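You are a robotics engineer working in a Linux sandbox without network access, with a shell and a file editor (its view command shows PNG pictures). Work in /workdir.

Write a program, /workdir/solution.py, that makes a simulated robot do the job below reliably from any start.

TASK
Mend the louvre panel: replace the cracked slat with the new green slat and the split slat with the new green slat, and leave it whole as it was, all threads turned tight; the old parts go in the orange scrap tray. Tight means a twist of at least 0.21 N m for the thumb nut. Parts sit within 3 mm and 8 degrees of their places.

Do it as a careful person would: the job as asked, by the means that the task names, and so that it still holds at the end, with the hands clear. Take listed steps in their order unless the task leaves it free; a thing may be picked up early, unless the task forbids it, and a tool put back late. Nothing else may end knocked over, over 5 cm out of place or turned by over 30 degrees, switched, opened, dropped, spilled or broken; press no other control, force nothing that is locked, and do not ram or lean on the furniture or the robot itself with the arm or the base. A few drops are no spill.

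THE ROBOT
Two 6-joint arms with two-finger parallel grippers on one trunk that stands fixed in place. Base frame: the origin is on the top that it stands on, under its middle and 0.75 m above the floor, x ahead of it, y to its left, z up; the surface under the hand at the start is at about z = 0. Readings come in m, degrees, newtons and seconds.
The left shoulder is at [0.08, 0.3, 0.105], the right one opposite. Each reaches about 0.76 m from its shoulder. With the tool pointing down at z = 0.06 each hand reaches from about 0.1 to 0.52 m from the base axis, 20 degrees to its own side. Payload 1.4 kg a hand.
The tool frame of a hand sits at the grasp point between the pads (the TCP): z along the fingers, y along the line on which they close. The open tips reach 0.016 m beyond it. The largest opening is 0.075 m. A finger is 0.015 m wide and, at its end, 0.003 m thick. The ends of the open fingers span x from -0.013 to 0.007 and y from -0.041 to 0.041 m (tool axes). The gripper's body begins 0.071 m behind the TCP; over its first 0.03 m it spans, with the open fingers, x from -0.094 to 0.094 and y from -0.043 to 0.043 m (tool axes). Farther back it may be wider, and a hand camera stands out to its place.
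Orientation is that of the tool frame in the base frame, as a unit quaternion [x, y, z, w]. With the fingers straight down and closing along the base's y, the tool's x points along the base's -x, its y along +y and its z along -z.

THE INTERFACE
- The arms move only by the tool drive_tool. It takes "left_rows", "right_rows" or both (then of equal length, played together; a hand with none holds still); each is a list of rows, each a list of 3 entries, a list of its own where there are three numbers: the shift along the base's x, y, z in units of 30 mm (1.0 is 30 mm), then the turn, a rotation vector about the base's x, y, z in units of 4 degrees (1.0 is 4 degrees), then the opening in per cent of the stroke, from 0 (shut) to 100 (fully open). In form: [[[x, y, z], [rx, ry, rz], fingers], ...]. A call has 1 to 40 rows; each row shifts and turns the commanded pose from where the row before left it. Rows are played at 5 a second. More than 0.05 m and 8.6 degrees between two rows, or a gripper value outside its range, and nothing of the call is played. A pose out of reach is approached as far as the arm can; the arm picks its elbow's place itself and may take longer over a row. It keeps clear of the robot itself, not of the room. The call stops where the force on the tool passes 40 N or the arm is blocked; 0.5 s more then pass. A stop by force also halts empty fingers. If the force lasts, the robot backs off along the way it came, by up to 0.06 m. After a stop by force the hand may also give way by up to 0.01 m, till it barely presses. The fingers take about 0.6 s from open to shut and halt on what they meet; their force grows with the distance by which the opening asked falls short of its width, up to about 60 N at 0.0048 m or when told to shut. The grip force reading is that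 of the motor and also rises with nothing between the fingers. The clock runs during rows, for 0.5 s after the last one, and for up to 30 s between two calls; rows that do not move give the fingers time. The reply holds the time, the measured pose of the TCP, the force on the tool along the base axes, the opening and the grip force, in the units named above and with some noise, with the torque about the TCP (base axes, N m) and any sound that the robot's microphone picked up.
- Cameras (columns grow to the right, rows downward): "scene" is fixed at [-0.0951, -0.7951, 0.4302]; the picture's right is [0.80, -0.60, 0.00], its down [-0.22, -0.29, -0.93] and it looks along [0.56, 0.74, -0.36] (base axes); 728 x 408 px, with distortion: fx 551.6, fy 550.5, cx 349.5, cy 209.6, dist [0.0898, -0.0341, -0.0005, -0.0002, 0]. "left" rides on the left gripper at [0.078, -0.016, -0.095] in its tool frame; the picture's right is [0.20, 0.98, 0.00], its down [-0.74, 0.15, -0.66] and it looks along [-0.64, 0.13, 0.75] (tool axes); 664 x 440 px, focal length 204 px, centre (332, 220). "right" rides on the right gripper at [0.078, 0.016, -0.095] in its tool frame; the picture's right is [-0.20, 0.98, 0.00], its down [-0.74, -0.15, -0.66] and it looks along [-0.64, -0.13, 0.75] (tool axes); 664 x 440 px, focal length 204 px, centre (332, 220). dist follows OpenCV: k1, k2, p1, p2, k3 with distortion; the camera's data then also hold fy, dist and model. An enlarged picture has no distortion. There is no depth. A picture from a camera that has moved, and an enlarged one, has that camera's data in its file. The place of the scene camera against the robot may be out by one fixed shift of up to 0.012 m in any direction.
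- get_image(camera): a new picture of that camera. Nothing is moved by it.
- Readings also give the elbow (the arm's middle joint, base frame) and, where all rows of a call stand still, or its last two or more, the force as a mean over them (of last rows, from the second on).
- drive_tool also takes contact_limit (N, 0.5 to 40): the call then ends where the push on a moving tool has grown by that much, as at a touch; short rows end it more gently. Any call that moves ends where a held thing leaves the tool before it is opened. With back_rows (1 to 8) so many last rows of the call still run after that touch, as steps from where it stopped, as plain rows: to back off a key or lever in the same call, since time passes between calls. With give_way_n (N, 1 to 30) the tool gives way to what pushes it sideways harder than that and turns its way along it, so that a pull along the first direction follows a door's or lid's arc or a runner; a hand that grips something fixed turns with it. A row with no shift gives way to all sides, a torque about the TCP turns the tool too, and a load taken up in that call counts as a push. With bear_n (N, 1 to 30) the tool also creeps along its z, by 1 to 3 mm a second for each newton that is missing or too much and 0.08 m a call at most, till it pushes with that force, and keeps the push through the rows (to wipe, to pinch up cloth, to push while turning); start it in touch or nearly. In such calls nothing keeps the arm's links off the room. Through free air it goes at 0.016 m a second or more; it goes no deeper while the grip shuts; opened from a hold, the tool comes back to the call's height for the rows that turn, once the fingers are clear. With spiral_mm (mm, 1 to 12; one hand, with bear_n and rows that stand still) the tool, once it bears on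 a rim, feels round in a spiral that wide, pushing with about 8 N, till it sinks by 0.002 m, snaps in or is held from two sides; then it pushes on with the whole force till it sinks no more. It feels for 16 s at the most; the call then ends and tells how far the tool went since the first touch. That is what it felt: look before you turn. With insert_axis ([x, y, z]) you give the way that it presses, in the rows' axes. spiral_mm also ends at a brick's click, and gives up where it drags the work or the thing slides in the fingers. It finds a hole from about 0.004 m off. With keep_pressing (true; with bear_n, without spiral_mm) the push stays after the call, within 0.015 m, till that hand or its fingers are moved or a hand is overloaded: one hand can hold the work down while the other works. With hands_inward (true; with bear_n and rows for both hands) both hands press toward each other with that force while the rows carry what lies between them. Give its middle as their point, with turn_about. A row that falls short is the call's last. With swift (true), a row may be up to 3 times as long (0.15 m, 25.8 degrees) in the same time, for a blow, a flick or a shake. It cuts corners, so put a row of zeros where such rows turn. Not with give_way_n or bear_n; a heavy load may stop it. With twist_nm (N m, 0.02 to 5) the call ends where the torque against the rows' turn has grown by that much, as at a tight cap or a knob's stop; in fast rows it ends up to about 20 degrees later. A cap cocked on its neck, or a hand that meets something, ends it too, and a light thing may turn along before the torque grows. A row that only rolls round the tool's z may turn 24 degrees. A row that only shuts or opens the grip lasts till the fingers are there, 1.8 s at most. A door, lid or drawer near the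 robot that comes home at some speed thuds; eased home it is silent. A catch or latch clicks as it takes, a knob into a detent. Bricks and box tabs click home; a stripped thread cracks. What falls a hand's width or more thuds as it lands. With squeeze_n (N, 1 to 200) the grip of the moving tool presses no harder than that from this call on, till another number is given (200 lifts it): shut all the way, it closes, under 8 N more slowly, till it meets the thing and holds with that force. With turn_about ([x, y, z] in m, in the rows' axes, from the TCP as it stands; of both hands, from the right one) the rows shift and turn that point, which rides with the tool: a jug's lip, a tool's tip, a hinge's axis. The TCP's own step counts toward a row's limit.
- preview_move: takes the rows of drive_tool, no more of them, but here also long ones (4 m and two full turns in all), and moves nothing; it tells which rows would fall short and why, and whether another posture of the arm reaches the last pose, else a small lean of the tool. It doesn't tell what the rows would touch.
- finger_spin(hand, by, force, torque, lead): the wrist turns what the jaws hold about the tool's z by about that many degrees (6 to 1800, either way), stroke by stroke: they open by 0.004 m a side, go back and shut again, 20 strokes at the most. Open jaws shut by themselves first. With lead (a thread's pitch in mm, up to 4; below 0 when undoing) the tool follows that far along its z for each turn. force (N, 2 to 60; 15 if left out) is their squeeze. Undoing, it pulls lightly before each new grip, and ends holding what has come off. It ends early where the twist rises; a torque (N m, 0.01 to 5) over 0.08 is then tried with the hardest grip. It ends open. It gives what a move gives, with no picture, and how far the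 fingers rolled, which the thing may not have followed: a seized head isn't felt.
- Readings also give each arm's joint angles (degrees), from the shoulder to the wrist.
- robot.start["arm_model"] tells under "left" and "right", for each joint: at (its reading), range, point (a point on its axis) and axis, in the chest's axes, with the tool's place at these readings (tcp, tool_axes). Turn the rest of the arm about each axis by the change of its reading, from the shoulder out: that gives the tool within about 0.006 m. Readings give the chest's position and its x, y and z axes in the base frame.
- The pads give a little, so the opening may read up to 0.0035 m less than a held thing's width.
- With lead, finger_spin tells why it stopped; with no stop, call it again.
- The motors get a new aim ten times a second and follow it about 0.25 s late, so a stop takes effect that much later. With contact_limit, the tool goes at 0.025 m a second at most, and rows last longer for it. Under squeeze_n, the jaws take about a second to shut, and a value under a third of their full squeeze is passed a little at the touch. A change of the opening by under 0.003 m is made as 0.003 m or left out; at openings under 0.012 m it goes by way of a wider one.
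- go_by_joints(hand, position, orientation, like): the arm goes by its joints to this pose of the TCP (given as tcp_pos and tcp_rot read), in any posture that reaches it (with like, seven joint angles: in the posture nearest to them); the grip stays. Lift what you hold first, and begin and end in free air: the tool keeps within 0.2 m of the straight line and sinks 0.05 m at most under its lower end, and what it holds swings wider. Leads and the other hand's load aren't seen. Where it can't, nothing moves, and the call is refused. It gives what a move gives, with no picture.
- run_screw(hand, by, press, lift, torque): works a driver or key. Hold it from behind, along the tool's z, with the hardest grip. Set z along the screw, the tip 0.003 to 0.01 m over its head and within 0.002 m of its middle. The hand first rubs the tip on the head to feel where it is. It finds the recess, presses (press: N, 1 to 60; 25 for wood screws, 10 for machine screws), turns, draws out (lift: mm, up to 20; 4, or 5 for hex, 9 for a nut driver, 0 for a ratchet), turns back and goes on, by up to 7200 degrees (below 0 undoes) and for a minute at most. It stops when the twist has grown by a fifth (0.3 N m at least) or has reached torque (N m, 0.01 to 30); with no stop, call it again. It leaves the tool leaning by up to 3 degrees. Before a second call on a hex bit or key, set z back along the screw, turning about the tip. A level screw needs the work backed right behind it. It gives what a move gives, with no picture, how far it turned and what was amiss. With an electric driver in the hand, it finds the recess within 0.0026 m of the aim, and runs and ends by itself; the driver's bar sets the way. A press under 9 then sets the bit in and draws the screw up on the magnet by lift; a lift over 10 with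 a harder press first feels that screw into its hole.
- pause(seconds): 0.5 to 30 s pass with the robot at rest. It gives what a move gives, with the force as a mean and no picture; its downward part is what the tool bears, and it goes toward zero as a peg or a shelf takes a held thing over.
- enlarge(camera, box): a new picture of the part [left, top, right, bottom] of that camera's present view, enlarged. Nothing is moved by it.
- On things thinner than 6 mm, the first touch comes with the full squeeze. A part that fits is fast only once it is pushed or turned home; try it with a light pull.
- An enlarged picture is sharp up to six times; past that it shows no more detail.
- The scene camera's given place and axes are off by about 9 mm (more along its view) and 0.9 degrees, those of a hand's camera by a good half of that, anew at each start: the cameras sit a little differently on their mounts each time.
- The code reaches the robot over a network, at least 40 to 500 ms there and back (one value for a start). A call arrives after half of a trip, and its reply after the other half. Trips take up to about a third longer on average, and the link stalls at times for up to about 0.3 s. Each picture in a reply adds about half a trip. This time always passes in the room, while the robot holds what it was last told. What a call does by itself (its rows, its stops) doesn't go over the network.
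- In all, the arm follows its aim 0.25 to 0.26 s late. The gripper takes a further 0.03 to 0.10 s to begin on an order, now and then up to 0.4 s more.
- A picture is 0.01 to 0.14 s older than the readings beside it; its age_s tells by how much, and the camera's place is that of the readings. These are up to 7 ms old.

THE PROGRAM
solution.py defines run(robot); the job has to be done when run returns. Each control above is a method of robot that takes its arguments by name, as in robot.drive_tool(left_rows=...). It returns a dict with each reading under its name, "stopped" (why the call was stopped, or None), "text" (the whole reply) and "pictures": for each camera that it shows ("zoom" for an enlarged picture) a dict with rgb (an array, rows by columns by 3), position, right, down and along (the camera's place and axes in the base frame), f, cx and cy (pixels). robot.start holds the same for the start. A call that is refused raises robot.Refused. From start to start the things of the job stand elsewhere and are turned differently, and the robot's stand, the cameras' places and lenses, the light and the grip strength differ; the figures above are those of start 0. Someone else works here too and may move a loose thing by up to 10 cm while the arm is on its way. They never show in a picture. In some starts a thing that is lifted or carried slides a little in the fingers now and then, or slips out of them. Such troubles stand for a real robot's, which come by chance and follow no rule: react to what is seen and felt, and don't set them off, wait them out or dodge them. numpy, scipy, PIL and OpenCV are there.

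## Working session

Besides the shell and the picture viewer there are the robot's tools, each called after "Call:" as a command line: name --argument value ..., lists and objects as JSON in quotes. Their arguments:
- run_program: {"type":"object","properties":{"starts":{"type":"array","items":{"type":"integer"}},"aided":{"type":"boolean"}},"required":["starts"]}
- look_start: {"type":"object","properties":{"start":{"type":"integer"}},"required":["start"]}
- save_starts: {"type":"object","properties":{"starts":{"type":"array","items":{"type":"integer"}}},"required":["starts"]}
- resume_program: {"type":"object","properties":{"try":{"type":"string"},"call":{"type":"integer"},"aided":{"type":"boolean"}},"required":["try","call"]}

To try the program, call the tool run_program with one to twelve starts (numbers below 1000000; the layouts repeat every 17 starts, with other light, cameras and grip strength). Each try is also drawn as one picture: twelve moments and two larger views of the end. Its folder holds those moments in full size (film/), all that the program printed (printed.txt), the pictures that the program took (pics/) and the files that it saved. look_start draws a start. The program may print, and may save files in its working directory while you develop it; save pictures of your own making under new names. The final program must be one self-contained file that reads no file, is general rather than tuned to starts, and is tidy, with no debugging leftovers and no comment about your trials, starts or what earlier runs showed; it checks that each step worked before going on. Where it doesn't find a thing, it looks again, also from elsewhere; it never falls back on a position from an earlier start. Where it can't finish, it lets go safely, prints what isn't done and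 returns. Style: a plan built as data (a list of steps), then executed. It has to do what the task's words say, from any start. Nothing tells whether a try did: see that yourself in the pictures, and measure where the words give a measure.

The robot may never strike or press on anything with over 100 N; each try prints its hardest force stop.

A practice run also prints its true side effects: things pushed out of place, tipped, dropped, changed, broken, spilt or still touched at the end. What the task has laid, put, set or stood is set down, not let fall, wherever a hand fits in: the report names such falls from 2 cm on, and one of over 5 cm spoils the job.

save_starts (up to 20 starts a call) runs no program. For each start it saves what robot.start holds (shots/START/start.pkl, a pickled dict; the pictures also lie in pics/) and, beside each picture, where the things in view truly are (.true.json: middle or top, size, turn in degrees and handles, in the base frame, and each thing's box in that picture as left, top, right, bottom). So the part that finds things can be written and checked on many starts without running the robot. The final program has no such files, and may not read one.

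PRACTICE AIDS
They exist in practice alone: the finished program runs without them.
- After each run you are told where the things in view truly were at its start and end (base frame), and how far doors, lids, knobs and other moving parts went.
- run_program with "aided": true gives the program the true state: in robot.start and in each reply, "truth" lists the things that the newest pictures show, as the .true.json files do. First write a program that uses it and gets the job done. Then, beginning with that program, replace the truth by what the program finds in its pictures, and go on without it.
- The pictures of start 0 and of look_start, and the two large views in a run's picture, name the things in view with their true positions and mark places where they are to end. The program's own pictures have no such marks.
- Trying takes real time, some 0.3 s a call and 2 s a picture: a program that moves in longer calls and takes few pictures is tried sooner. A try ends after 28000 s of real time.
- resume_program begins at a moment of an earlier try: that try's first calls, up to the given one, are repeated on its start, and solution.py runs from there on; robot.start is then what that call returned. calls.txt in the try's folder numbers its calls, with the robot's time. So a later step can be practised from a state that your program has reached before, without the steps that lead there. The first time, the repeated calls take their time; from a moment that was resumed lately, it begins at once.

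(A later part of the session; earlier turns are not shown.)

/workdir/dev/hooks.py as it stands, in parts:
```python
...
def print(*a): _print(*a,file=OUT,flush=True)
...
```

```bash
cd /workdir && for s in 34 37; do awk '/=== step 16 /,/=== step 17 /' runs/019_start$s/out.txt | grep -v '^   #' | cut -c1-210 | tail -48; done
```

```text
DEV stroke 13 123.7 [ 0.06 -0.08  0.  ] [([0.196, -0.141, 0.007], 87.0, 0), ([0.445, -0.155, 0.044], 150.0, 0)]
DEV tighten 123.5 [1.4 1.2 2.1] [-0.13  0.32  0.09] [([0.362, -0.167, 0.025], -82.0, 0)] [([0.196, -0.141, 0.007], 87.0, 0), ([0.445, -0.155, 0.044], 150.0, 0)]
DEV tighten 121.8 [-0.7  0.6  1.2] [-0.18  0.28  0.15] [([0.362, -0.167, 0.025], -82.0, 0)] [([0.196, -0.141, 0.007], 87.0, 0), ([0.445, -0.155, 0.044], 148.0, 0)]
DEV tighten 120.1 [ 1.9  0.1 -0.2] [-0.19  0.33  0.15] [([0.362, -0.167, 0.025], -82.0, 0)] [([0.196, -0.141, 0.007], 87.0, 0), ([0.445, -0.155, 0.044], 147.0, 0)]
DEV tighten 118.2 [-0.5  0.4  1.3] [-0.06  0.12  0.19] [([0.362, -0.167, 0.025], -82.0, 0)] [([0.196, -0.141, 0.007], 87.0, 0), ([0.445, -0.155, 0.044], 145.0, 0)]
DEV tighten 116.5 [-0.3 -0.2  0.3] [-0.16  0.32  0.22] [([0.362, -0.167, 0.025], -82.0, 0)] [([0.196, -0.141, 0.007], 87.0, 0), ([0.445, -0.155, 0.044], 143.0, 0)]
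DEV tighten 114.4 [ 0.5 -0.1  0.3] [-0.11  0.2   0.26] [([0.362, -0.167, 0.025], -82.0, 0)] [([0.196, -0.141, 0.007], 87.0, 0), ([0.446, -0.155, 0.044], 141.0, 0)]
DEV tighten 112.7 [-0.2  0.1  0.7] [-0.11  0.34  0.25] [([0.362, -0.167, 0.025], -82.0, 0)] [([0.196, -0.141, 0.007], 87.0, 0), ([0.446, -0.155, 0.044], 139.0, 0)]
DEV tighten 110.8 [-0.1  0.2  2.6] [-0.12  0.36  0.24] [([0.362, -0.167, 0.025], -82.0, 0)] [([0.196, -0.141, 0.007], 87.0, 0), ([0.446, -0.155, 0.044], 137.0, 0)]
DEV tighten 109.2 [1.5 0.  0.8] [-0.15  0.41  0.3 ] [([0.363, -0.165, 0.025], -83.0, 0)] [([0.196, -0.141, 0.007], 87.0, 0), ([0.447, -0.155, 0.044], 136.0, 0)]
DEV tighten 107.3 [ 0.1 -1.3  1.6] [-0.05  0.44  0.34] [([0.363, -0.165, 0.025], -83.0, 0)] [([0.196, -0.141, 0.007], 87.0, 0), ([0.447, -0.155, 0.044], 134.0, 0)]
DEV tighten 105.7 [ 1.8 -0.7  1.5] [-0.07  0.4   0.35] [([0.364, -0.164, 0.025], -84.0, 0)] [([0.196, -0.141, 0.007], 87.0, 0), ([0.448, -0.155, 0.044], 132.0, 0)]
DEV tighten 103.0 [ 0.9 -0.3  0.5] [-0.07  0.22  0.23] [([0.364, -0.161, 0.025], -86.0, 0)] [([0.196, -0.141, 0.007], 87.0, 0), ([0.448, -0.154, 0.044], 130.0, 0)]
DEV tighten 101.6 [ 2.6 -1.2  1.8] [-0.02  0.43  0.38] [([0.364, -0.161, 0.025], -86.0, 0)] [([0.196, -0.141, 0.007], 87.0, 0), ([0.448, -0.155, 0.044], 129.0, 0)]
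DEV tighten 99.5 [-0.3 -0.5  0.1] [-0.03  0.19  0.31] [([0.364, -0.159, 0.025], -87.0, 0)] [([0.196, -0.141, 0.007], 87.0, 0), ([0.448, -0.155, 0.044], 127.0, 0)]
DEV tighten 97.8 [1.2 0.1 1.1] [-0.03  0.39  0.39] [([0.364, -0.158, 0.025], -88.0, 0)] [([0.196, -0.141, 0.007], 87.0, 0), ([0.448, -0.155, 0.044], 125.0, 0)]
DEV tighten 95.2 [-1.4 -1.7 -1. ] [-0.04  0.17  0.3 ] [([0.364, -0.155, 0.025], -90.0, 0)] [([0.196, -0.141, 0.007], 87.0, 0), ([0.448, -0.155, 0.044], 122.0, 0)]
DEV tighten 92.7 [ 0.5 -1.   1.1] [-0.06  0.19  0.23] [([0.363, -0.152, 0.025], -92.0, 0)] [([0.196, -0.141, 0.007], 87.0, 0), ([0.448, -0.155, 0.044], 120.0, 0)]
DEV tighten 92.1 [ 1.5 -1.   0.7] [-0.01  0.49  0.35] [([0.363, -0.152, 0.025], -92.0, 0)] [([0.196, -0.141, 0.007], 87.0, 0), ([0.447, -0.155, 0.044], 119.0, 0)]
DEV tighten 88.9 [ 0.6 -0.5  1.2] [0.02 0.19 0.26] [([0.363, -0.148, 0.025], -94.0, 0)] [([0.196, -0.141, 0.007], 87.0, 0), ([0.447, -0.155, 0.044], 116.0, 0)]
DEV tighten 87.2 [2.5 0.2 2.1] [0.03 0.22 0.23] [([0.364, -0.147, 0.025], -96.0, 0)] [([0.196, -0.141, 0.007], 87.0, 0), ([0.448, -0.155, 0.044], 115.0, 0)]
DEV tighten 85.8 [ 1.  -0.5  1.2] [0.01 0.42 0.39] [([0.364, -0.146, 0.025], -97.0, 0)] [([0.196, -0.141, 0.007], 87.0, 0), ([0.448, -0.156, 0.044], 113.0, 0)]
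DEV tighten 83.2 [ 0.4 -1.2  1.3] [0.05 0.18 0.25] [([0.363, -0.143, 0.025], -99.0, 0)] [([0.196, -0.141, 0.007], 87.0, 0), ([0.446, -0.156, 0.044], 111.0, 0)]
DEV tighten 81.1 [-0.1 -0.3 -0.3] [-0.01  0.12  0.31] [([0.362, -0.14, 0.025], -100.0, 0)] [([0.196, -0.141, 0.007], 87.0, 0), ([0.446, -0.155, 0.044], 109.0, 0)]
DEV tighten 79.3 [-0.6 -1.2  0.3] [-0.03  0.15  0.31] [([0.363, -0.139, 0.025], -102.0, 0)] [([0.196, -0.141, 0.007], 87.0, 0), ([0.446, -0.156, 0.044], 107.0, 0)]
DEV tighten 77.3 [-0.3 -1.7  0.9] [0.02 0.1  0.32] [([0.365, -0.137, 0.025], -103.0, 0)] [([0.196, -0.141, 0.007], 87.0, 0), ([0.447, -0.156, 0.044], 105.0, 0)]
DEV tighten 75.7 [ 1.5 -0.7  1.9] [0.02 0.12 0.32] [([0.366, -0.135, 0.025], -104.0, 0)] [([0.196, -0.141, 0.007], 87.0, 0), ([0.448, -0.156, 0.044], 103.0, 0)]
DEV tighten 72.8 [-0.8 -0.8  0.5] [0.01 0.1  0.23] [([0.365, -0.131, 0.025], -107.0, 0)] [([0.196, -0.141, 0.007], 87.0, 0), ([0.446, -0.156, 0.044], 101.0, 0)]
DEV tighten 71.6 [2.2 0.7 1.9] [0.03 0.1  0.32] [([0.366, -0.13, 0.025], -108.0, 0)] [([0.196, -0.141, 0.007], 87.0, 0), ([0.446, -0.156, 0.044], 99.0, 0)]
   fit [930] 54 [352.9 -168.5 -0.3 | -0.09 0.33 6.14] moved [0.0 -0.3 -0.3 | -0.06 0.34 -1.73] 0.01
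TROUBLE the frame has moved from under the hand #930
   fit [934] 54 [354.1 -168.4 -0.2 | -0.16 0.01 7.43] moved [1.3 -0.4 -0.2 | -0.16 0.03 -0.44] 0.01
> find right ('frame', 0) #934
   fit [936] 54 [357.0 -127.0 1.3 | 0.32 -0.16 -17.45] moved [1.4 -0.4 1.3 | 0.33 -0.12 -1.45] 0.74
   fit [938] 54 [357.3 -129.6 0.5 | -0.24 0.11 -17.81] moved [1.0 -2.5 0.5 | -0.25 0.07 -0.36] 0.76
   fit [939] 54 [357.3 -129.6 0.6 | -0.30 0.05 -17.76] moved [0.1 0.0 0.6 | -0.30 -0.00 0.05] 0.68
DEV stroke 14 133.4 [ 0.14 -0.19 -0.07] [([0.196, -0.141, 0.007], 87.0, 0), ([0.447, -0.155, 0.044], 99.0, 0)]
DEV tighten 132.9 [-1.  -0.4  0.4] [-0.08 -0.04  0.04] [([0.366, -0.13, 0.025], -108.0, 0)] [([0.196, -0.141, 0.007], 87.0, 0), ([0.447, -0.155, 0.044], 99.0, 0)]
DEV tighten 132.6 [ 0.2 -0.5  0.8] [-0.03  0.09  0.29] [([0.366, -0.13, 0.025], -108.0, 0)] [([0.196, -0.141, 0.007], 87.0, 0), ([0.447, -0.155, 0.044], 99.0, 0)]
DEV tighten 131.3 [-0.2 -0.9  1.8] [-0.15  0.34  0.34] [([0.366, -0.13, 0.025], -108.0, 0)] [([0.196, -0.141, 0.007], 87.0, 0), ([0.447, -0.155, 0.044], 99.0, 0)]
DEV tighten 129.8 [-0.3 -1.1  0.7] [-0.01  0.34  0.34] [([0.366, -0.13, 0.025], -108.0, 0)] [([0.196, -0.141, 0.007], 87.0, 0), ([0.447, -0.155, 0.044], 98.0, 0)]
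DEV tighten 127.0 [ 0.2 -0.5  1.1] [-0.04  0.24  0.28] [([0.367, -0.127, 0.025], -110.0, 0)] [([0.196, -0.141, 0.007], 87.0, 0), ([0.447, -0.155, 0.044], 96.0, 0)]
DEV tighten 125.3 [-2.3 -1.5 -0.1] [0.06 0.01 0.39] [([0.368, -0.125, 0.025], -111.0, 0)] [([0.196, -0.141, 0.007], 87.0, 0), ([0.447, -0.155, 0.044], 94.0, 0)]
DEV tighten 123.2 [-0.3 -0.3  0.8] [-0.03  0.25  0.26] [([0.369, -0.123, 0.025], -112.0, 0)] [([0.196, -0.141, 0.007], 87.0, 0), ([0.447, -0.154, 0.044], 92.0, 0)]
DEV tighten 121.1 [ 0.2 -0.7  0.3] [-0.01  0.26  0.31] [([0.37, -0.12, 0.025], -114.0, 0)] [([0.196, -0.141, 0.007], 87.0, 0), ([0.447, -0.154, 0.044], 90.0, 0)]
DEV tighten 119.1 [-0.2 -1.4  1. ] [0.02 0.29 0.32] [([0.371, -0.118, 0.025], -115.0, 0)] [([0.196, -0.141, 0.007], 87.0, 0), ([0.447, -0.154, 0.044], 88.0, 0)]
DEV tighten 117.4 [-1.  -0.6  0.6] [ 0.05 -0.11  0.42] [([0.37, -0.117, 0.025], -116.0, 0)] [([0.196, -0.141, 0.007], 87.0, 0), ([0.446, -0.154, 0.044], 87.0, 0)]
=== step 17 put on the near nut: call 966, clock 1790, real 2627
DEV stroke 7 -44.3 [-0.11  0.22  0.04] [([0.199, -0.121, 0.007], 73.0, 0), ([0.444, -0.167, 0.047], -92.0, 0)]
   fit [865] 54 [343.6 -160.6 0.5 | 0.61 0.57 -2.73] moved [0.8 0.9 0.5 | 0.59 0.58 0.18] 0.82
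DEV stroke 8 -44.4 [-0.17  0.34  0.06] [([0.199, -0.121, 0.007], 73.0, 0), ([0.444, -0.167, 0.046], 88.0, 0)]
   fit [871] 54 [343.8 -160.4 0.2 | 0.56 0.52 -2.57] moved [0.2 0.1 0.2 | 0.55 0.54 0.15] 0.81
DEV stroke 9 -44.8 [-0.15  0.29  0.01] [([0.199, -0.121, 0.007], 73.0, 0), ([0.444, -0.167, 0.046], -92.0, 0)]
   fit [875] 54 [343.8 -160.7 0.3 | 0.59 0.53 -2.61] moved [0.0 -0.3 0.3 | 0.57 0.55 -0.04] 0.85
DEV stroke 10 -44.7 [0.01 0.01 0.02] [([0.199, -0.121, 0.007], 73.0, 0), ([0.444, -0.166, 0.045], 88.0, 0)]
   fit [881] 54 [343.9 -159.8 0.4 | 0.57 0.51 -2.44] moved [-0.0 0.9 0.4 | 0.55 0.52 0.17] 0.78
DEV stroke 11 -44.0 [ 0.13 -0.21  0.04] [([0.199, -0.121, 0.007], 73.0, 0), ([0.444, -0.166, 0.045], -91.0, 0)]
   fit [885] 54 [344.3 -160.8 0.5 | 0.59 0.52 -2.62] moved [0.5 -1.0 0.5 | 0.58 0.53 -0.18] 0.83
DEV stroke 12 -44.5 [-0.12  0.25  0.05] [([0.199, -0.121, 0.007], 73.0, 0), ([0.445, -0.166, 0.044], 89.0, 0)]
   fit [890] 54 [344.5 -160.2 0.0 | 0.52 0.53 -2.30] moved [0.2 0.6 0.0 | 0.51 0.54 0.32] 0.81
DEV stroke 13 121.5 [ 0.04 -0.06 -0.02] [([0.199, -0.121, 0.007], 73.0, 0), ([0.445, -0.165, 0.044], 75.0, 0)]
DEV tighten 121.3 [ 0.  -1.   1.2] [-0.03  0.16  0.05] [([0.361, -0.162, 0.025], -92.0, 0)] [([0.199, -0.121, 0.007], 73.0, 0), ([0.445, -0.165, 0.044], 75.0, 0)]
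DEV tighten 119.5 [-0.4 -0.7  0.8] [-0.02  0.06  0.15] [([0.361, -0.162, 0.025], -92.0, 0)] [([0.199, -0.121, 0.007], 73.0, 0), ([0.445, -0.165, 0.044], 73.0, 0)]
DEV tighten 117.2 [0.4 0.1 0.9] [0.01 0.04 0.09] [([0.361, -0.162, 0.025], -92.0, 0)] [([0.199, -0.121, 0.007], 73.0, 0), ([0.445, -0.165, 0.044], 71.0, 0)]
DEV tighten 115.9 [-0.6 -0.5 -0.2] [0.03 0.01 0.22] [([0.361, -0.162, 0.025], -92.0, 0)] [([0.199, -0.121, 0.007], 73.0, 0), ([0.445, -0.165, 0.044], 70.0, 0)]
DEV tighten 113.6 [0.6 0.6 1.4] [-0.12  0.21  0.19] [([0.361, -0.162, 0.025], -92.0, 0)] [([0.199, -0.121, 0.007], 73.0, 0), ([0.445, -0.165, 0.044], 68.0, 0)]
DEV tighten 112.1 [ 0.  -1.6  0.2] [0.06 0.06 0.25] [([0.361, -0.162, 0.025], -92.0, 0)] [([0.199, -0.121, 0.007], 73.0, 0), ([0.445, -0.165, 0.044], 66.0, 0)]
DEV tighten 110.1 [-0.7 -1.7  0.1] [ 0.03 -0.03  0.28] [([0.361, -0.162, 0.025], -92.0, 0)] [([0.199, -0.121, 0.007], 73.0, 0), ([0.445, -0.165, 0.044], 64.0, 0)]
DEV tighten 108.3 [-2.  -1.2  0.4] [-0.04 -0.08  0.3 ] [([0.361, -0.162, 0.025], -92.0, 0)] [([0.199, -0.121, 0.007], 73.0, 0), ([0.445, -0.165, 0.044], 62.0, 0)]
DEV tighten 106.6 [-0.9 -1.2 -1.1] [-0.04  0.    0.29] [([0.361, -0.162, 0.025], -92.0, 0)] [([0.199, -0.121, 0.007], 73.0, 0), ([0.445, -0.165, 0.044], 61.0, 0)]
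DEV tighten 105.1 [ 0.1 -1.4  1.2] [-0.01  0.12  0.36] [([0.361, -0.162, 0.025], -92.0, 0)] [([0.199, -0.121, 0.007], 73.0, 0), ([0.445, -0.165, 0.044], 59.0, 0)]
DEV tighten 102.7 [ 1.1 -0.1  1.1] [0.03 0.23 0.33] [([0.362, -0.16, 0.025], -93.0, 0)] [([0.199, -0.121, 0.007], 73.0, 0), ([0.447, -0.164, 0.044], 57.0, 0)]
DEV tighten 100.5 [ 1.6 -0.2  2.2] [-0.02  0.32  0.27] [([0.363, -0.157, 0.025], -95.0, 0)] [([0.199, -0.121, 0.007], 73.0, 0), ([0.447, -0.164, 0.044], 55.0, 0)]
DEV tighten 99.0 [ 0.8 -0.9  2. ] [0.06 0.32 0.35] [([0.363, -0.157, 0.025], -95.0, 0)] [([0.199, -0.121, 0.007], 73.0, 0), ([0.447, -0.164, 0.044], 54.0, 0)]
DEV tighten 97.3 [ 2.  -1.1  2.2] [0.03 0.4  0.36] [([0.363, -0.157, 0.025], -95.0, 0)] [([0.199, -0.121, 0.007], 73.0, 0), ([0.447, -0.164, 0.044], 52.0, 0)]
DEV tighten 95.1 [-0.2 -1.8 -0.4] [0.01 0.1  0.35] [([0.363, -0.156, 0.025], -96.0, 0)] [([0.199, -0.121, 0.007], 73.0, 0), ([0.447, -0.164, 0.044], 50.0, 0)]
DEV tighten 92.9 [-0.2 -1.   0.2] [-0.04 -0.05  0.29] [([0.364, -0.153, 0.025], -98.0, 0)] [([0.199, -0.121, 0.007], 73.0, 0), ([0.447, -0.164, 0.044], 48.0, 0)]
DEV tighten 91.1 [ 0.3 -0.5  1.1] [-0.04 -0.05  0.32] [([0.363, -0.151, 0.025], -99.0, 0)] [([0.199, -0.121, 0.007], 73.0, 0), ([0.447, -0.164, 0.044], 47.0, 0)]
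DEV tighten 89.1 [-2.5 -1.5 -0.1] [-0.13 -0.18  0.31] [([0.363, -0.149, 0.025], -100.0, 0)] [([0.199, -0.121, 0.007], 73.0, 0), ([0.446, -0.164, 0.044], 45.0, 0)]
DEV tighten 87.3 [1.8 0.6 2.9] [0.12 0.38 0.29] [([0.364, -0.147, 0.025], -102.0, 0)] [([0.199, -0.121, 0.007], 73.0, 0), ([0.447, -0.164, 0.044], 43.0, 0)]
DEV tighten 84.9 [1.1 0.8 2.3] [0.   0.07 0.31] [([0.364, -0.145, 0.025], -103.0, 0)] [([0.199, -0.121, 0.007], 73.0, 0), ([0.446, -0.164, 0.044], 41.0, 0)]
DEV tighten 83.9 [ 1.7 -0.3  3.6] [0.07 0.45 0.42] [([0.364, -0.145, 0.025], -104.0, 0)] [([0.199, -0.121, 0.007], 73.0, 0), ([0.446, -0.165, 0.044], 40.0, 0)]
DEV tighten 80.9 [-0.2 -1.1  0.7] [0.01 0.11 0.3 ] [([0.366, -0.142, 0.025], -106.0, 0)] [([0.199, -0.121, 0.007], 73.0, 0), ([0.447, -0.165, 0.044], 37.0, 0)]
DEV tighten 79.1 [ 1.  -1.5  0.2] [0.01 0.1  0.32] [([0.366, -0.14, 0.025], -108.0, 0)] [([0.199, -0.121, 0.007], 73.0, 0), ([0.446, -0.165, 0.044], 36.0, 0)]
DEV tighten 76.9 [ 0.8 -0.7  2.3] [-0.04  0.11  0.28] [([0.367, -0.138, 0.025], -109.0, 0)] [([0.199, -0.121, 0.007], 73.0, 0), ([0.447, -0.166, 0.044], 33.0, 0)]
DEV tighten 75.2 [ 0.5 -0.8  2.3] [-0.01  0.06  0.33] [([0.367, -0.136, 0.025], -111.0, 0)] [([0.199, -0.121, 0.007], 73.0, 0), ([0.446, -0.165, 0.044], 32.0, 0)]
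DEV tighten 72.8 [-2.  -1.6  1.2] [0.   0.08 0.3 ] [([0.367, -0.132, 0.025], -113.0, 0)] [([0.199, -0.121, 0.007], 73.0, 0), ([0.445, -0.165, 0.044], 29.0, 0)]
DEV tighten 70.9 [-0.5 -1.2  0.7] [-0.03  0.01  0.28] [([0.367, -0.13, 0.025], -114.0, 0)] [([0.199, -0.121, 0.007], 73.0, 0), ([0.444, -0.164, 0.044], 28.0, 0)]
DEV tighten 69.0 [-0.3 -0.5  0.4] [0.01 0.1  0.31] [([0.369, -0.129, 0.025], -116.0, 0)] [([0.199, -0.121, 0.007], 73.0, 0), ([0.445, -0.165, 0.044], 26.0, 0)]
   fit [953] 54 [343.1 -160.2 -1.2 | -0.05 -0.02 -2.58] moved [-1.4 -0.1 -1.2 | -0.05 -0.02 -0.29] 0.06
DEV stroke 14 133.3 [ 0.08 -0.18 -0.11] [([0.199, -0.121, 0.007], 73.0, 0), ([0.445, -0.165, 0.044], 25.0, 0)]
DEV tighten 133.1 [-0.5  0.7  2. ] [0.05 0.02 0.06] [([0.369, -0.127, 0.025], -117.0, 0)] [([0.199, -0.121, 0.007], 73.0, 0), ([0.445, -0.165, 0.044], 25.0, 0)]
DEV tighten 132.7 [-1.1 -0.4  0.1] [-0.02  0.08  0.21] [([0.369, -0.127, 0.025], -117.0, 0)] [([0.199, -0.121, 0.007], 73.0, 0), ([0.445, -0.165, 0.044], 25.0, 0)]
DEV tighten 131.5 [-0.5 -1.2 -0.7] [0.01 0.05 0.39] [([0.369, -0.127, 0.025], -117.0, 0)] [([0.199, -0.121, 0.007], 73.0, 0), ([0.445, -0.165, 0.044], 25.0, 0)]
DEV tighten 130.1 [-0.1 -0.1  1.1] [-0.11  0.26  0.38] [([0.369, -0.127, 0.025], -117.0, 0)] [([0.199, -0.121, 0.007], 73.0, 0), ([0.445, -0.165, 0.044], 24.0, 0)]
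=== step 17 put on the near nut: call 967, clock 1530, real 2435
```

```bash
cd /workdir && python3 - <<'E'
import re,glob,numpy as np
for d in sorted(glob.glob('runs/01[679]_start*')):
    t=open(d+'/out.txt').read()
    for blk in re.split(r'=== step ',t):
        if 'tighten the' in blk[:30]:
            L=re.findall(r'DEV tighten (\S+) \[(.*?)\] \[(.*?)\] (.*)',blk)
            if not L: continue
            fz=[float(l[1].split()[2]) for l in L]; tz=[float(l[2].split()[2]) for l in L]
            ya=[re.findall(r'0\.02\d\], (\S+),',l[3])[:1] for l in L]
            print(d[5:],blk[15:19],len(L),'yaw0 %4.0f'%float(L[0][0]),'fz %.1f..%.1f mean %.1f'%(fz[0],fz[-1],np.mean(fz)),'frame',ya[0],ya[-1],' '.join('%2.0f'%(100*a) for a in tz[:22]))
E
sed -n '/^#87[0-9] /p' runs/019_start34/log.txt | cut -c1-260; sed -n '/^#86[5-9] /p' runs/019_start34/log.txt | cut -c1-300
```

```text
016_start20 far  34 yaw0  126 fz 0.3..-0.1 mean -0.0 frame ['-91.0'] ['-128.0'] 10 12 22 16 18 15 24 25 29 28 35 20 25 30 24 28 23 35 23 30 25 23
016_start20 near 9 yaw0   67 fz -0.4..1.8 mean 0.3 frame ['-128.0'] ['-128.0'] 10 11 14 13 21 22 27 29 40
016_start21 far  22 yaw0  128 fz 0.3..0.6 mean -0.0 frame ['-90.0'] ['-109.0'] 10 16 14 21 15 20 19 25 27 31 29 33 32 28 26 32 33 31 27 26 37 38
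016_start21 near 10 yaw0  124 fz -0.1..0.8 mean 0.6 frame ['-110.0'] ['-110.0'] 12  9 21 23 21 20 27 28 31 37
016_start22 far  11 yaw0  128 fz 0.5..-0.1 mean -0.0 frame ['-99.0'] ['-100.0'] 14 18 19 24 24 24 25 28 29 33 35
016_start22 near 10 yaw0  127 fz 0.6..1.3 mean 0.8 frame ['-101.0'] ['-101.0'] 10 17 14 16 19 25 28 29 32 38
016_start23 far  24 yaw0  125 fz 0.9..1.3 mean 0.3 frame ['-95.0'] ['-116.0'] 10 14 19 13 17 25 24 24 29 32 28 28 28 29 27 24 32 31 29 27 27 24
016_start23 near 10 yaw0  127 fz 1.0..3.1 mean 0.8 frame ['-116.0'] ['-116.0']  4 11 10 16 16 19 20 25 36 32
016_start25 far  11 yaw0  123 fz 0.1..-0.4 mean -0.3 frame ['-91.0'] ['-92.0'] 12 12 17 17 16 20 20 22 23 34 35
016_start25 near 13 yaw0  128 fz -0.2..0.8 mean 0.5 frame ['-92.0'] ['-93.0']  5  9 14 17 12 23 19 20 26 29 34 31 39
016_start26 far  13 yaw0  117 fz 0.0..0.2 mean 0.2 frame ['-80.0'] ['-81.0']  7 11 17 16 20 18 27 26 26 33 32 34 37
016_start26 near 11 yaw0  120 fz 0.7..0.5 mean 0.2 frame ['-81.0'] ['-81.0'] 12 13 16 17 17 23 28 31 28 32 37
016_start27 far  12 yaw0  122 fz 0.1..0.4 mean 0.2 frame ['-104.0'] ['-104.0'] 10 11 13 18 13 21 22 25 26 28 32 39
016_start27 near 11 yaw0  130 fz -0.3..1.1 mean 0.5 frame ['-104.0'] ['-105.0']  6  7 11 17 19 18 24 31 29 35 43
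016_start28 far  10 yaw0  128 fz -0.5..0.8 mean -0.1 frame ['-96.0'] ['-97.0'] 11 12 18 15 17 23 23 22 37 37
016_start28 near 11 yaw0  125 fz -1.0..0.1 mean 0.1 frame ['-98.0'] ['-98.0'] 10 13 16 18 21 21 30 26 30 31 38
016_start30 far  30 yaw0  -44 fz -0.4..0.3 mean 0.3 frame ['-102.0'] ['-123.0']  8  8 10 13 21  5 13 19 22 25 17 22 25 29 29 27 30 17 29 22 25 32
016_start30 near 11 yaw0   60 fz 0.3..0.7 mean 0.1 frame ['-126.0'] ['-127.0']  9 13 12 16 17 21 25 23 30 31 40
016_start31 far  11 yaw0  127 fz 0.1..-1.1 mean -0.5 frame ['-84.0'] ['-85.0']  4 13 16 17 19 19 24 28 31 34 36
016_start31 near 11 yaw0  126 fz 0.1..2.0 mean 0.8 frame ['-85.0'] ['-86.0']  7 14 15 19 17 20 22 25 28 31 36
016_start33 far  28 yaw0  121 fz -0.1..0.2 mean 0.0 frame ['-95.0'] ['-124.0']  8 17 14 17 21 19 27 29 27 17 22 22 32 24 27 20 30 31 25 30 24 24
016_start33 near 12 yaw0  127 fz 0.3..3.1 mean 0.6 frame ['-124.0'] ['-125.0']  9 15 14 22 21 22 25 29 32 20 35 40
017_start34 far  13 yaw0  108 fz 2.6..0.1 mean 0.2 frame ['-82.0'] ['-85.0'] 11 13 12 18 25 27 26 29 21 33 29 36 42
017_start34 near 14 yaw0  123 fz 1.3..3.5 mean 2.1 frame ['-85.0'] ['-85.0'] 14 16 21 15 17 29 18 26 30 38 30 36 37 41
017_start36 far  11 yaw0  123 fz 1.4..0.4 mean 0.8 frame ['-87.0'] ['-87.0'] 10 11 13 23 18 30 30 37 29 39 37
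017_start36 near 12 yaw0  113 fz 3.1..4.1 mean 2.7 frame ['-88.0'] ['-88.0']  9 15 12 12 16 21 22 32 31 36 36 38
017_start37 far  12 yaw0  125 fz 2.2..2.4 mean 1.2 frame ['-92.0'] ['-92.0'] 11 12 15 15 19 19 27 27 32 36 36 40
017_start37 near 12 yaw0  124 fz 3.0..2.4 mean 2.6 frame ['-92.0'] ['-92.0']  9 17 14 21 16 21 22 23 35 33 40 39
017_start39 far  11 yaw0  122 fz 1.5..1.8 mean 1.2 frame ['-99.0'] ['-99.0'] 10 16 17 15 22 18 21 23 35 38 38
017_start39 near 12 yaw0  116 fz 1.7..3.5 mean 2.6 frame ['-99.0'] ['-99.0'] 10 11 12 21 19 19 26 30 32 34 39 42
017_start40 far  13 yaw0  -44 fz 3.1..0.5 mean 1.5 frame ['-95.0'] ['-95.0']  9  9 12 17 24 14 21 30 32 35 32 36 45
017_start40 near 13 yaw0  120 fz 2.0..5.4 mean 4.0 frame ['-96.0'] ['-96.0']  7  9 13 11 19 17 27 28 29 28 32 39 43
017_start42 far  13 yaw0  126 fz 1.5..1.4 mean 1.2 frame ['-91.0'] ['-92.0'] 11 16 14 20 18 28 24 27 35 35 34 36 39
017_start42 near 12 yaw0  125 fz 4.6..2.7 mean 3.2 frame ['-92.0'] ['-92.0']  8 15 15 22 28 28 24 27 30 33 37 38
017_start44 far  14 yaw0  119 fz 0.6..2.6 mean 1.4 frame ['-104.0'] ['-104.0']  9 12 19 17 18 21 20 26 27 28 31 31 35 41
017_start44 near 15 yaw0  122 fz 1.2..5.4 mean 3.6 frame ['-104.0'] ['-104.0'] 14 12 18 13 18 21 25 28 23 35 31 37 33 37 41
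019_start2 far  12 yaw0  130 fz 1.9..-0.5 mean 0.6 frame ['-86.0'] ['-87.0'] 11 14 15 14 19 17 40 29 25 32 38 36
019_start2 near 11 yaw0  130 fz 1.8..2.7 mean 2.7 frame ['-88.0'] ['-88.0']  7 16 17 18 29 28 27 31 35 34 40
019_start34 far  38 yaw0  124 fz 2.1..0.6 mean 0.9 frame ['-82.0'] ['-116.0']  9 15 15 19 22 26 25 24 30 34 35 23 38 31 39 30 23 35 26 23 39 25
019_start34 near 12 yaw0  126 fz 3.3..2.7 mean 2.7 frame ['-119.0'] ['-119.0']  8 18 23 18 24 24 28 34 37 33 40 43
019_start35 far  14 yaw0  121 fz 0.5..1.5 mean 0.8 frame ['-90.0'] ['-92.0']  9 13 20 14 17 19 26 24 27 32 28 29 36 40
019_start35 near 13 yaw0  122 fz 3.0..3.5 mean 2.6 frame ['-94.0'] ['-94.0']  7 12 18 14 20 20 18 23 30 31 32 36 41
019_start37 far  32 yaw0  121 fz 1.2..1.1 mean 1.0 frame ['-92.0'] ['-117.0']  5 15  9 22 19 25 28 30 29 36 33 27 35 36 35 29 32 31 29 31 42 30
019_start37 near 11 yaw0  119 fz 1.6..2.0 mean 2.4 frame ['-118.0'] ['-118.0'] 12 12 18 15 18 21 28 24 33 36 39
019_start39 far  13 yaw0  122 fz 1.1..1.7 mean 1.0 frame ['-99.0'] ['-99.0'] 12 15 19 23 22 33 31 26 28 28 25 36 39
019_start39 near 12 yaw0  117 fz 3.5..6.7 mean 3.8 frame ['-100.0'] ['-100.0']  8 14 16 14 22 22 22 27 32 36 37 41
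019_start42 far  13 yaw0  122 fz 1.0..1.0 mean 1.1 frame ['-92.0'] ['-92.0']  7 13 10 17 22 18 23 30 30 23 32 38 39
019_start42 near 13 yaw0  121 fz 2.4..1.9 mean 2.8 frame ['-92.0'] ['-93.0']  8 14 13 17 12 24 19 20 24 30 33 38 43
019_start44 far  15 yaw0  125 fz 2.3..2.8 mean 1.4 frame ['-105.0'] ['-105.0']  4 11  6  9 10 13 26 15 23 26 24 27 33 35 39
019_start44 near 12 yaw0  121 fz 3.2..4.0 mean 4.1 frame ['-105.0'] ['-105.0'] 11 10 14 11 17 20 22 29 32 34 37 37
019_start46 far  13 yaw0  122 fz 1.7..2.8 mean 1.4 frame ['-91.0'] ['-92.0']  9 17 14 11 25 25 32 21 33 33 31 42 38
019_start46 near 12 yaw0  131 fz 2.8..3.2 mean 2.9 frame ['-93.0'] ['-93.0'] 14  8 16 18 12 26 26 31 32 27 41 37
019_start48 far  17 yaw0  -41 fz 2.7..0.7 mean 1.2 frame ['-84.0'] ['-84.0'] 10 12 17 18 20 22 24 12 20 26 29 25 33 33 34 37 43
019_start48 near 11 yaw0  131 fz 2.1..2.3 mean 2.3 frame ['-85.0'] ['-85.0'] 13 15 15 24 22 26 33 32 35 34 41
#870 t=1649.5 right n=32 {'twist_nm': 0.12} pos [ 445.6 -153.2   62.2] F [1.4, 0.0, 0.7] T [0.06, -0.08, 0.0] open 26.3 grip 60 stopped in row 4 (right hand): the torque grew by the amount asked; the commanded pose is now the measured one
#871 t=1650.9 right n=2 {} pos [ 445.9 -153.7   61.8] F [0.5, 1.0, 3.1] T [0.1, -0.08, -0.05] open 26.3 grip 60 
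#872 t=1652.9 right n=4 {} pos [ 445.3 -153.    61.7] F [1.4, 1.2, 2.1] T [-0.13, 0.32, 0.09] open 26.3 grip 60 
#874 t=1655.5 right n=4 {} pos [ 445.3 -153.1   61.6] F [-0.7, 0.6, 1.2] T [-0.18, 0.28, 0.15] open 26.3 grip 60 
#876 t=1658.2 right n=4 {} pos [ 445.3 -153.4   61.7] F [1.9, 0.1, -0.2] T [-0.19, 0.33, 0.15] open 26.3 grip 60 
#878 t=1660.8 right n=4 {} pos [ 445.2 -153.2   61.6] F [-0.5, 0.4, 1.3] T [-0.06, 0.12, 0.19] open 26.3 grip 60 
#865 t=1632.5 right n=2 {} pos [ 446.1 -154.    64. ] F [-0.6, 0.1, 0.7] T [-0.02, 0.0, -0.02] open 38.2 grip 0 
#866 t=1641.5 right n=32 {'twist_nm': 0.12} pos [ 445.1 -153.1   60.9] F [2.0, 0.8, 1.4] T [-0.07, 0.1, 0.07] open 26.3 grip 60 
#867 t=1644.7 right n=10 {'swift': True} pos [ 444.  -153.9   59.7] F [-3.1, -0.6, -0.8] T [0.02, -0.05, -0.02] open 38.2 grip 0 
#869 t=1647.2 right n=2 {} pos [ 445.9 -153.9   62.5] F [-0.5, -0.1, 0.0] T [-0.02, 0.02, 0.01] open 38.2 grip 0 
```

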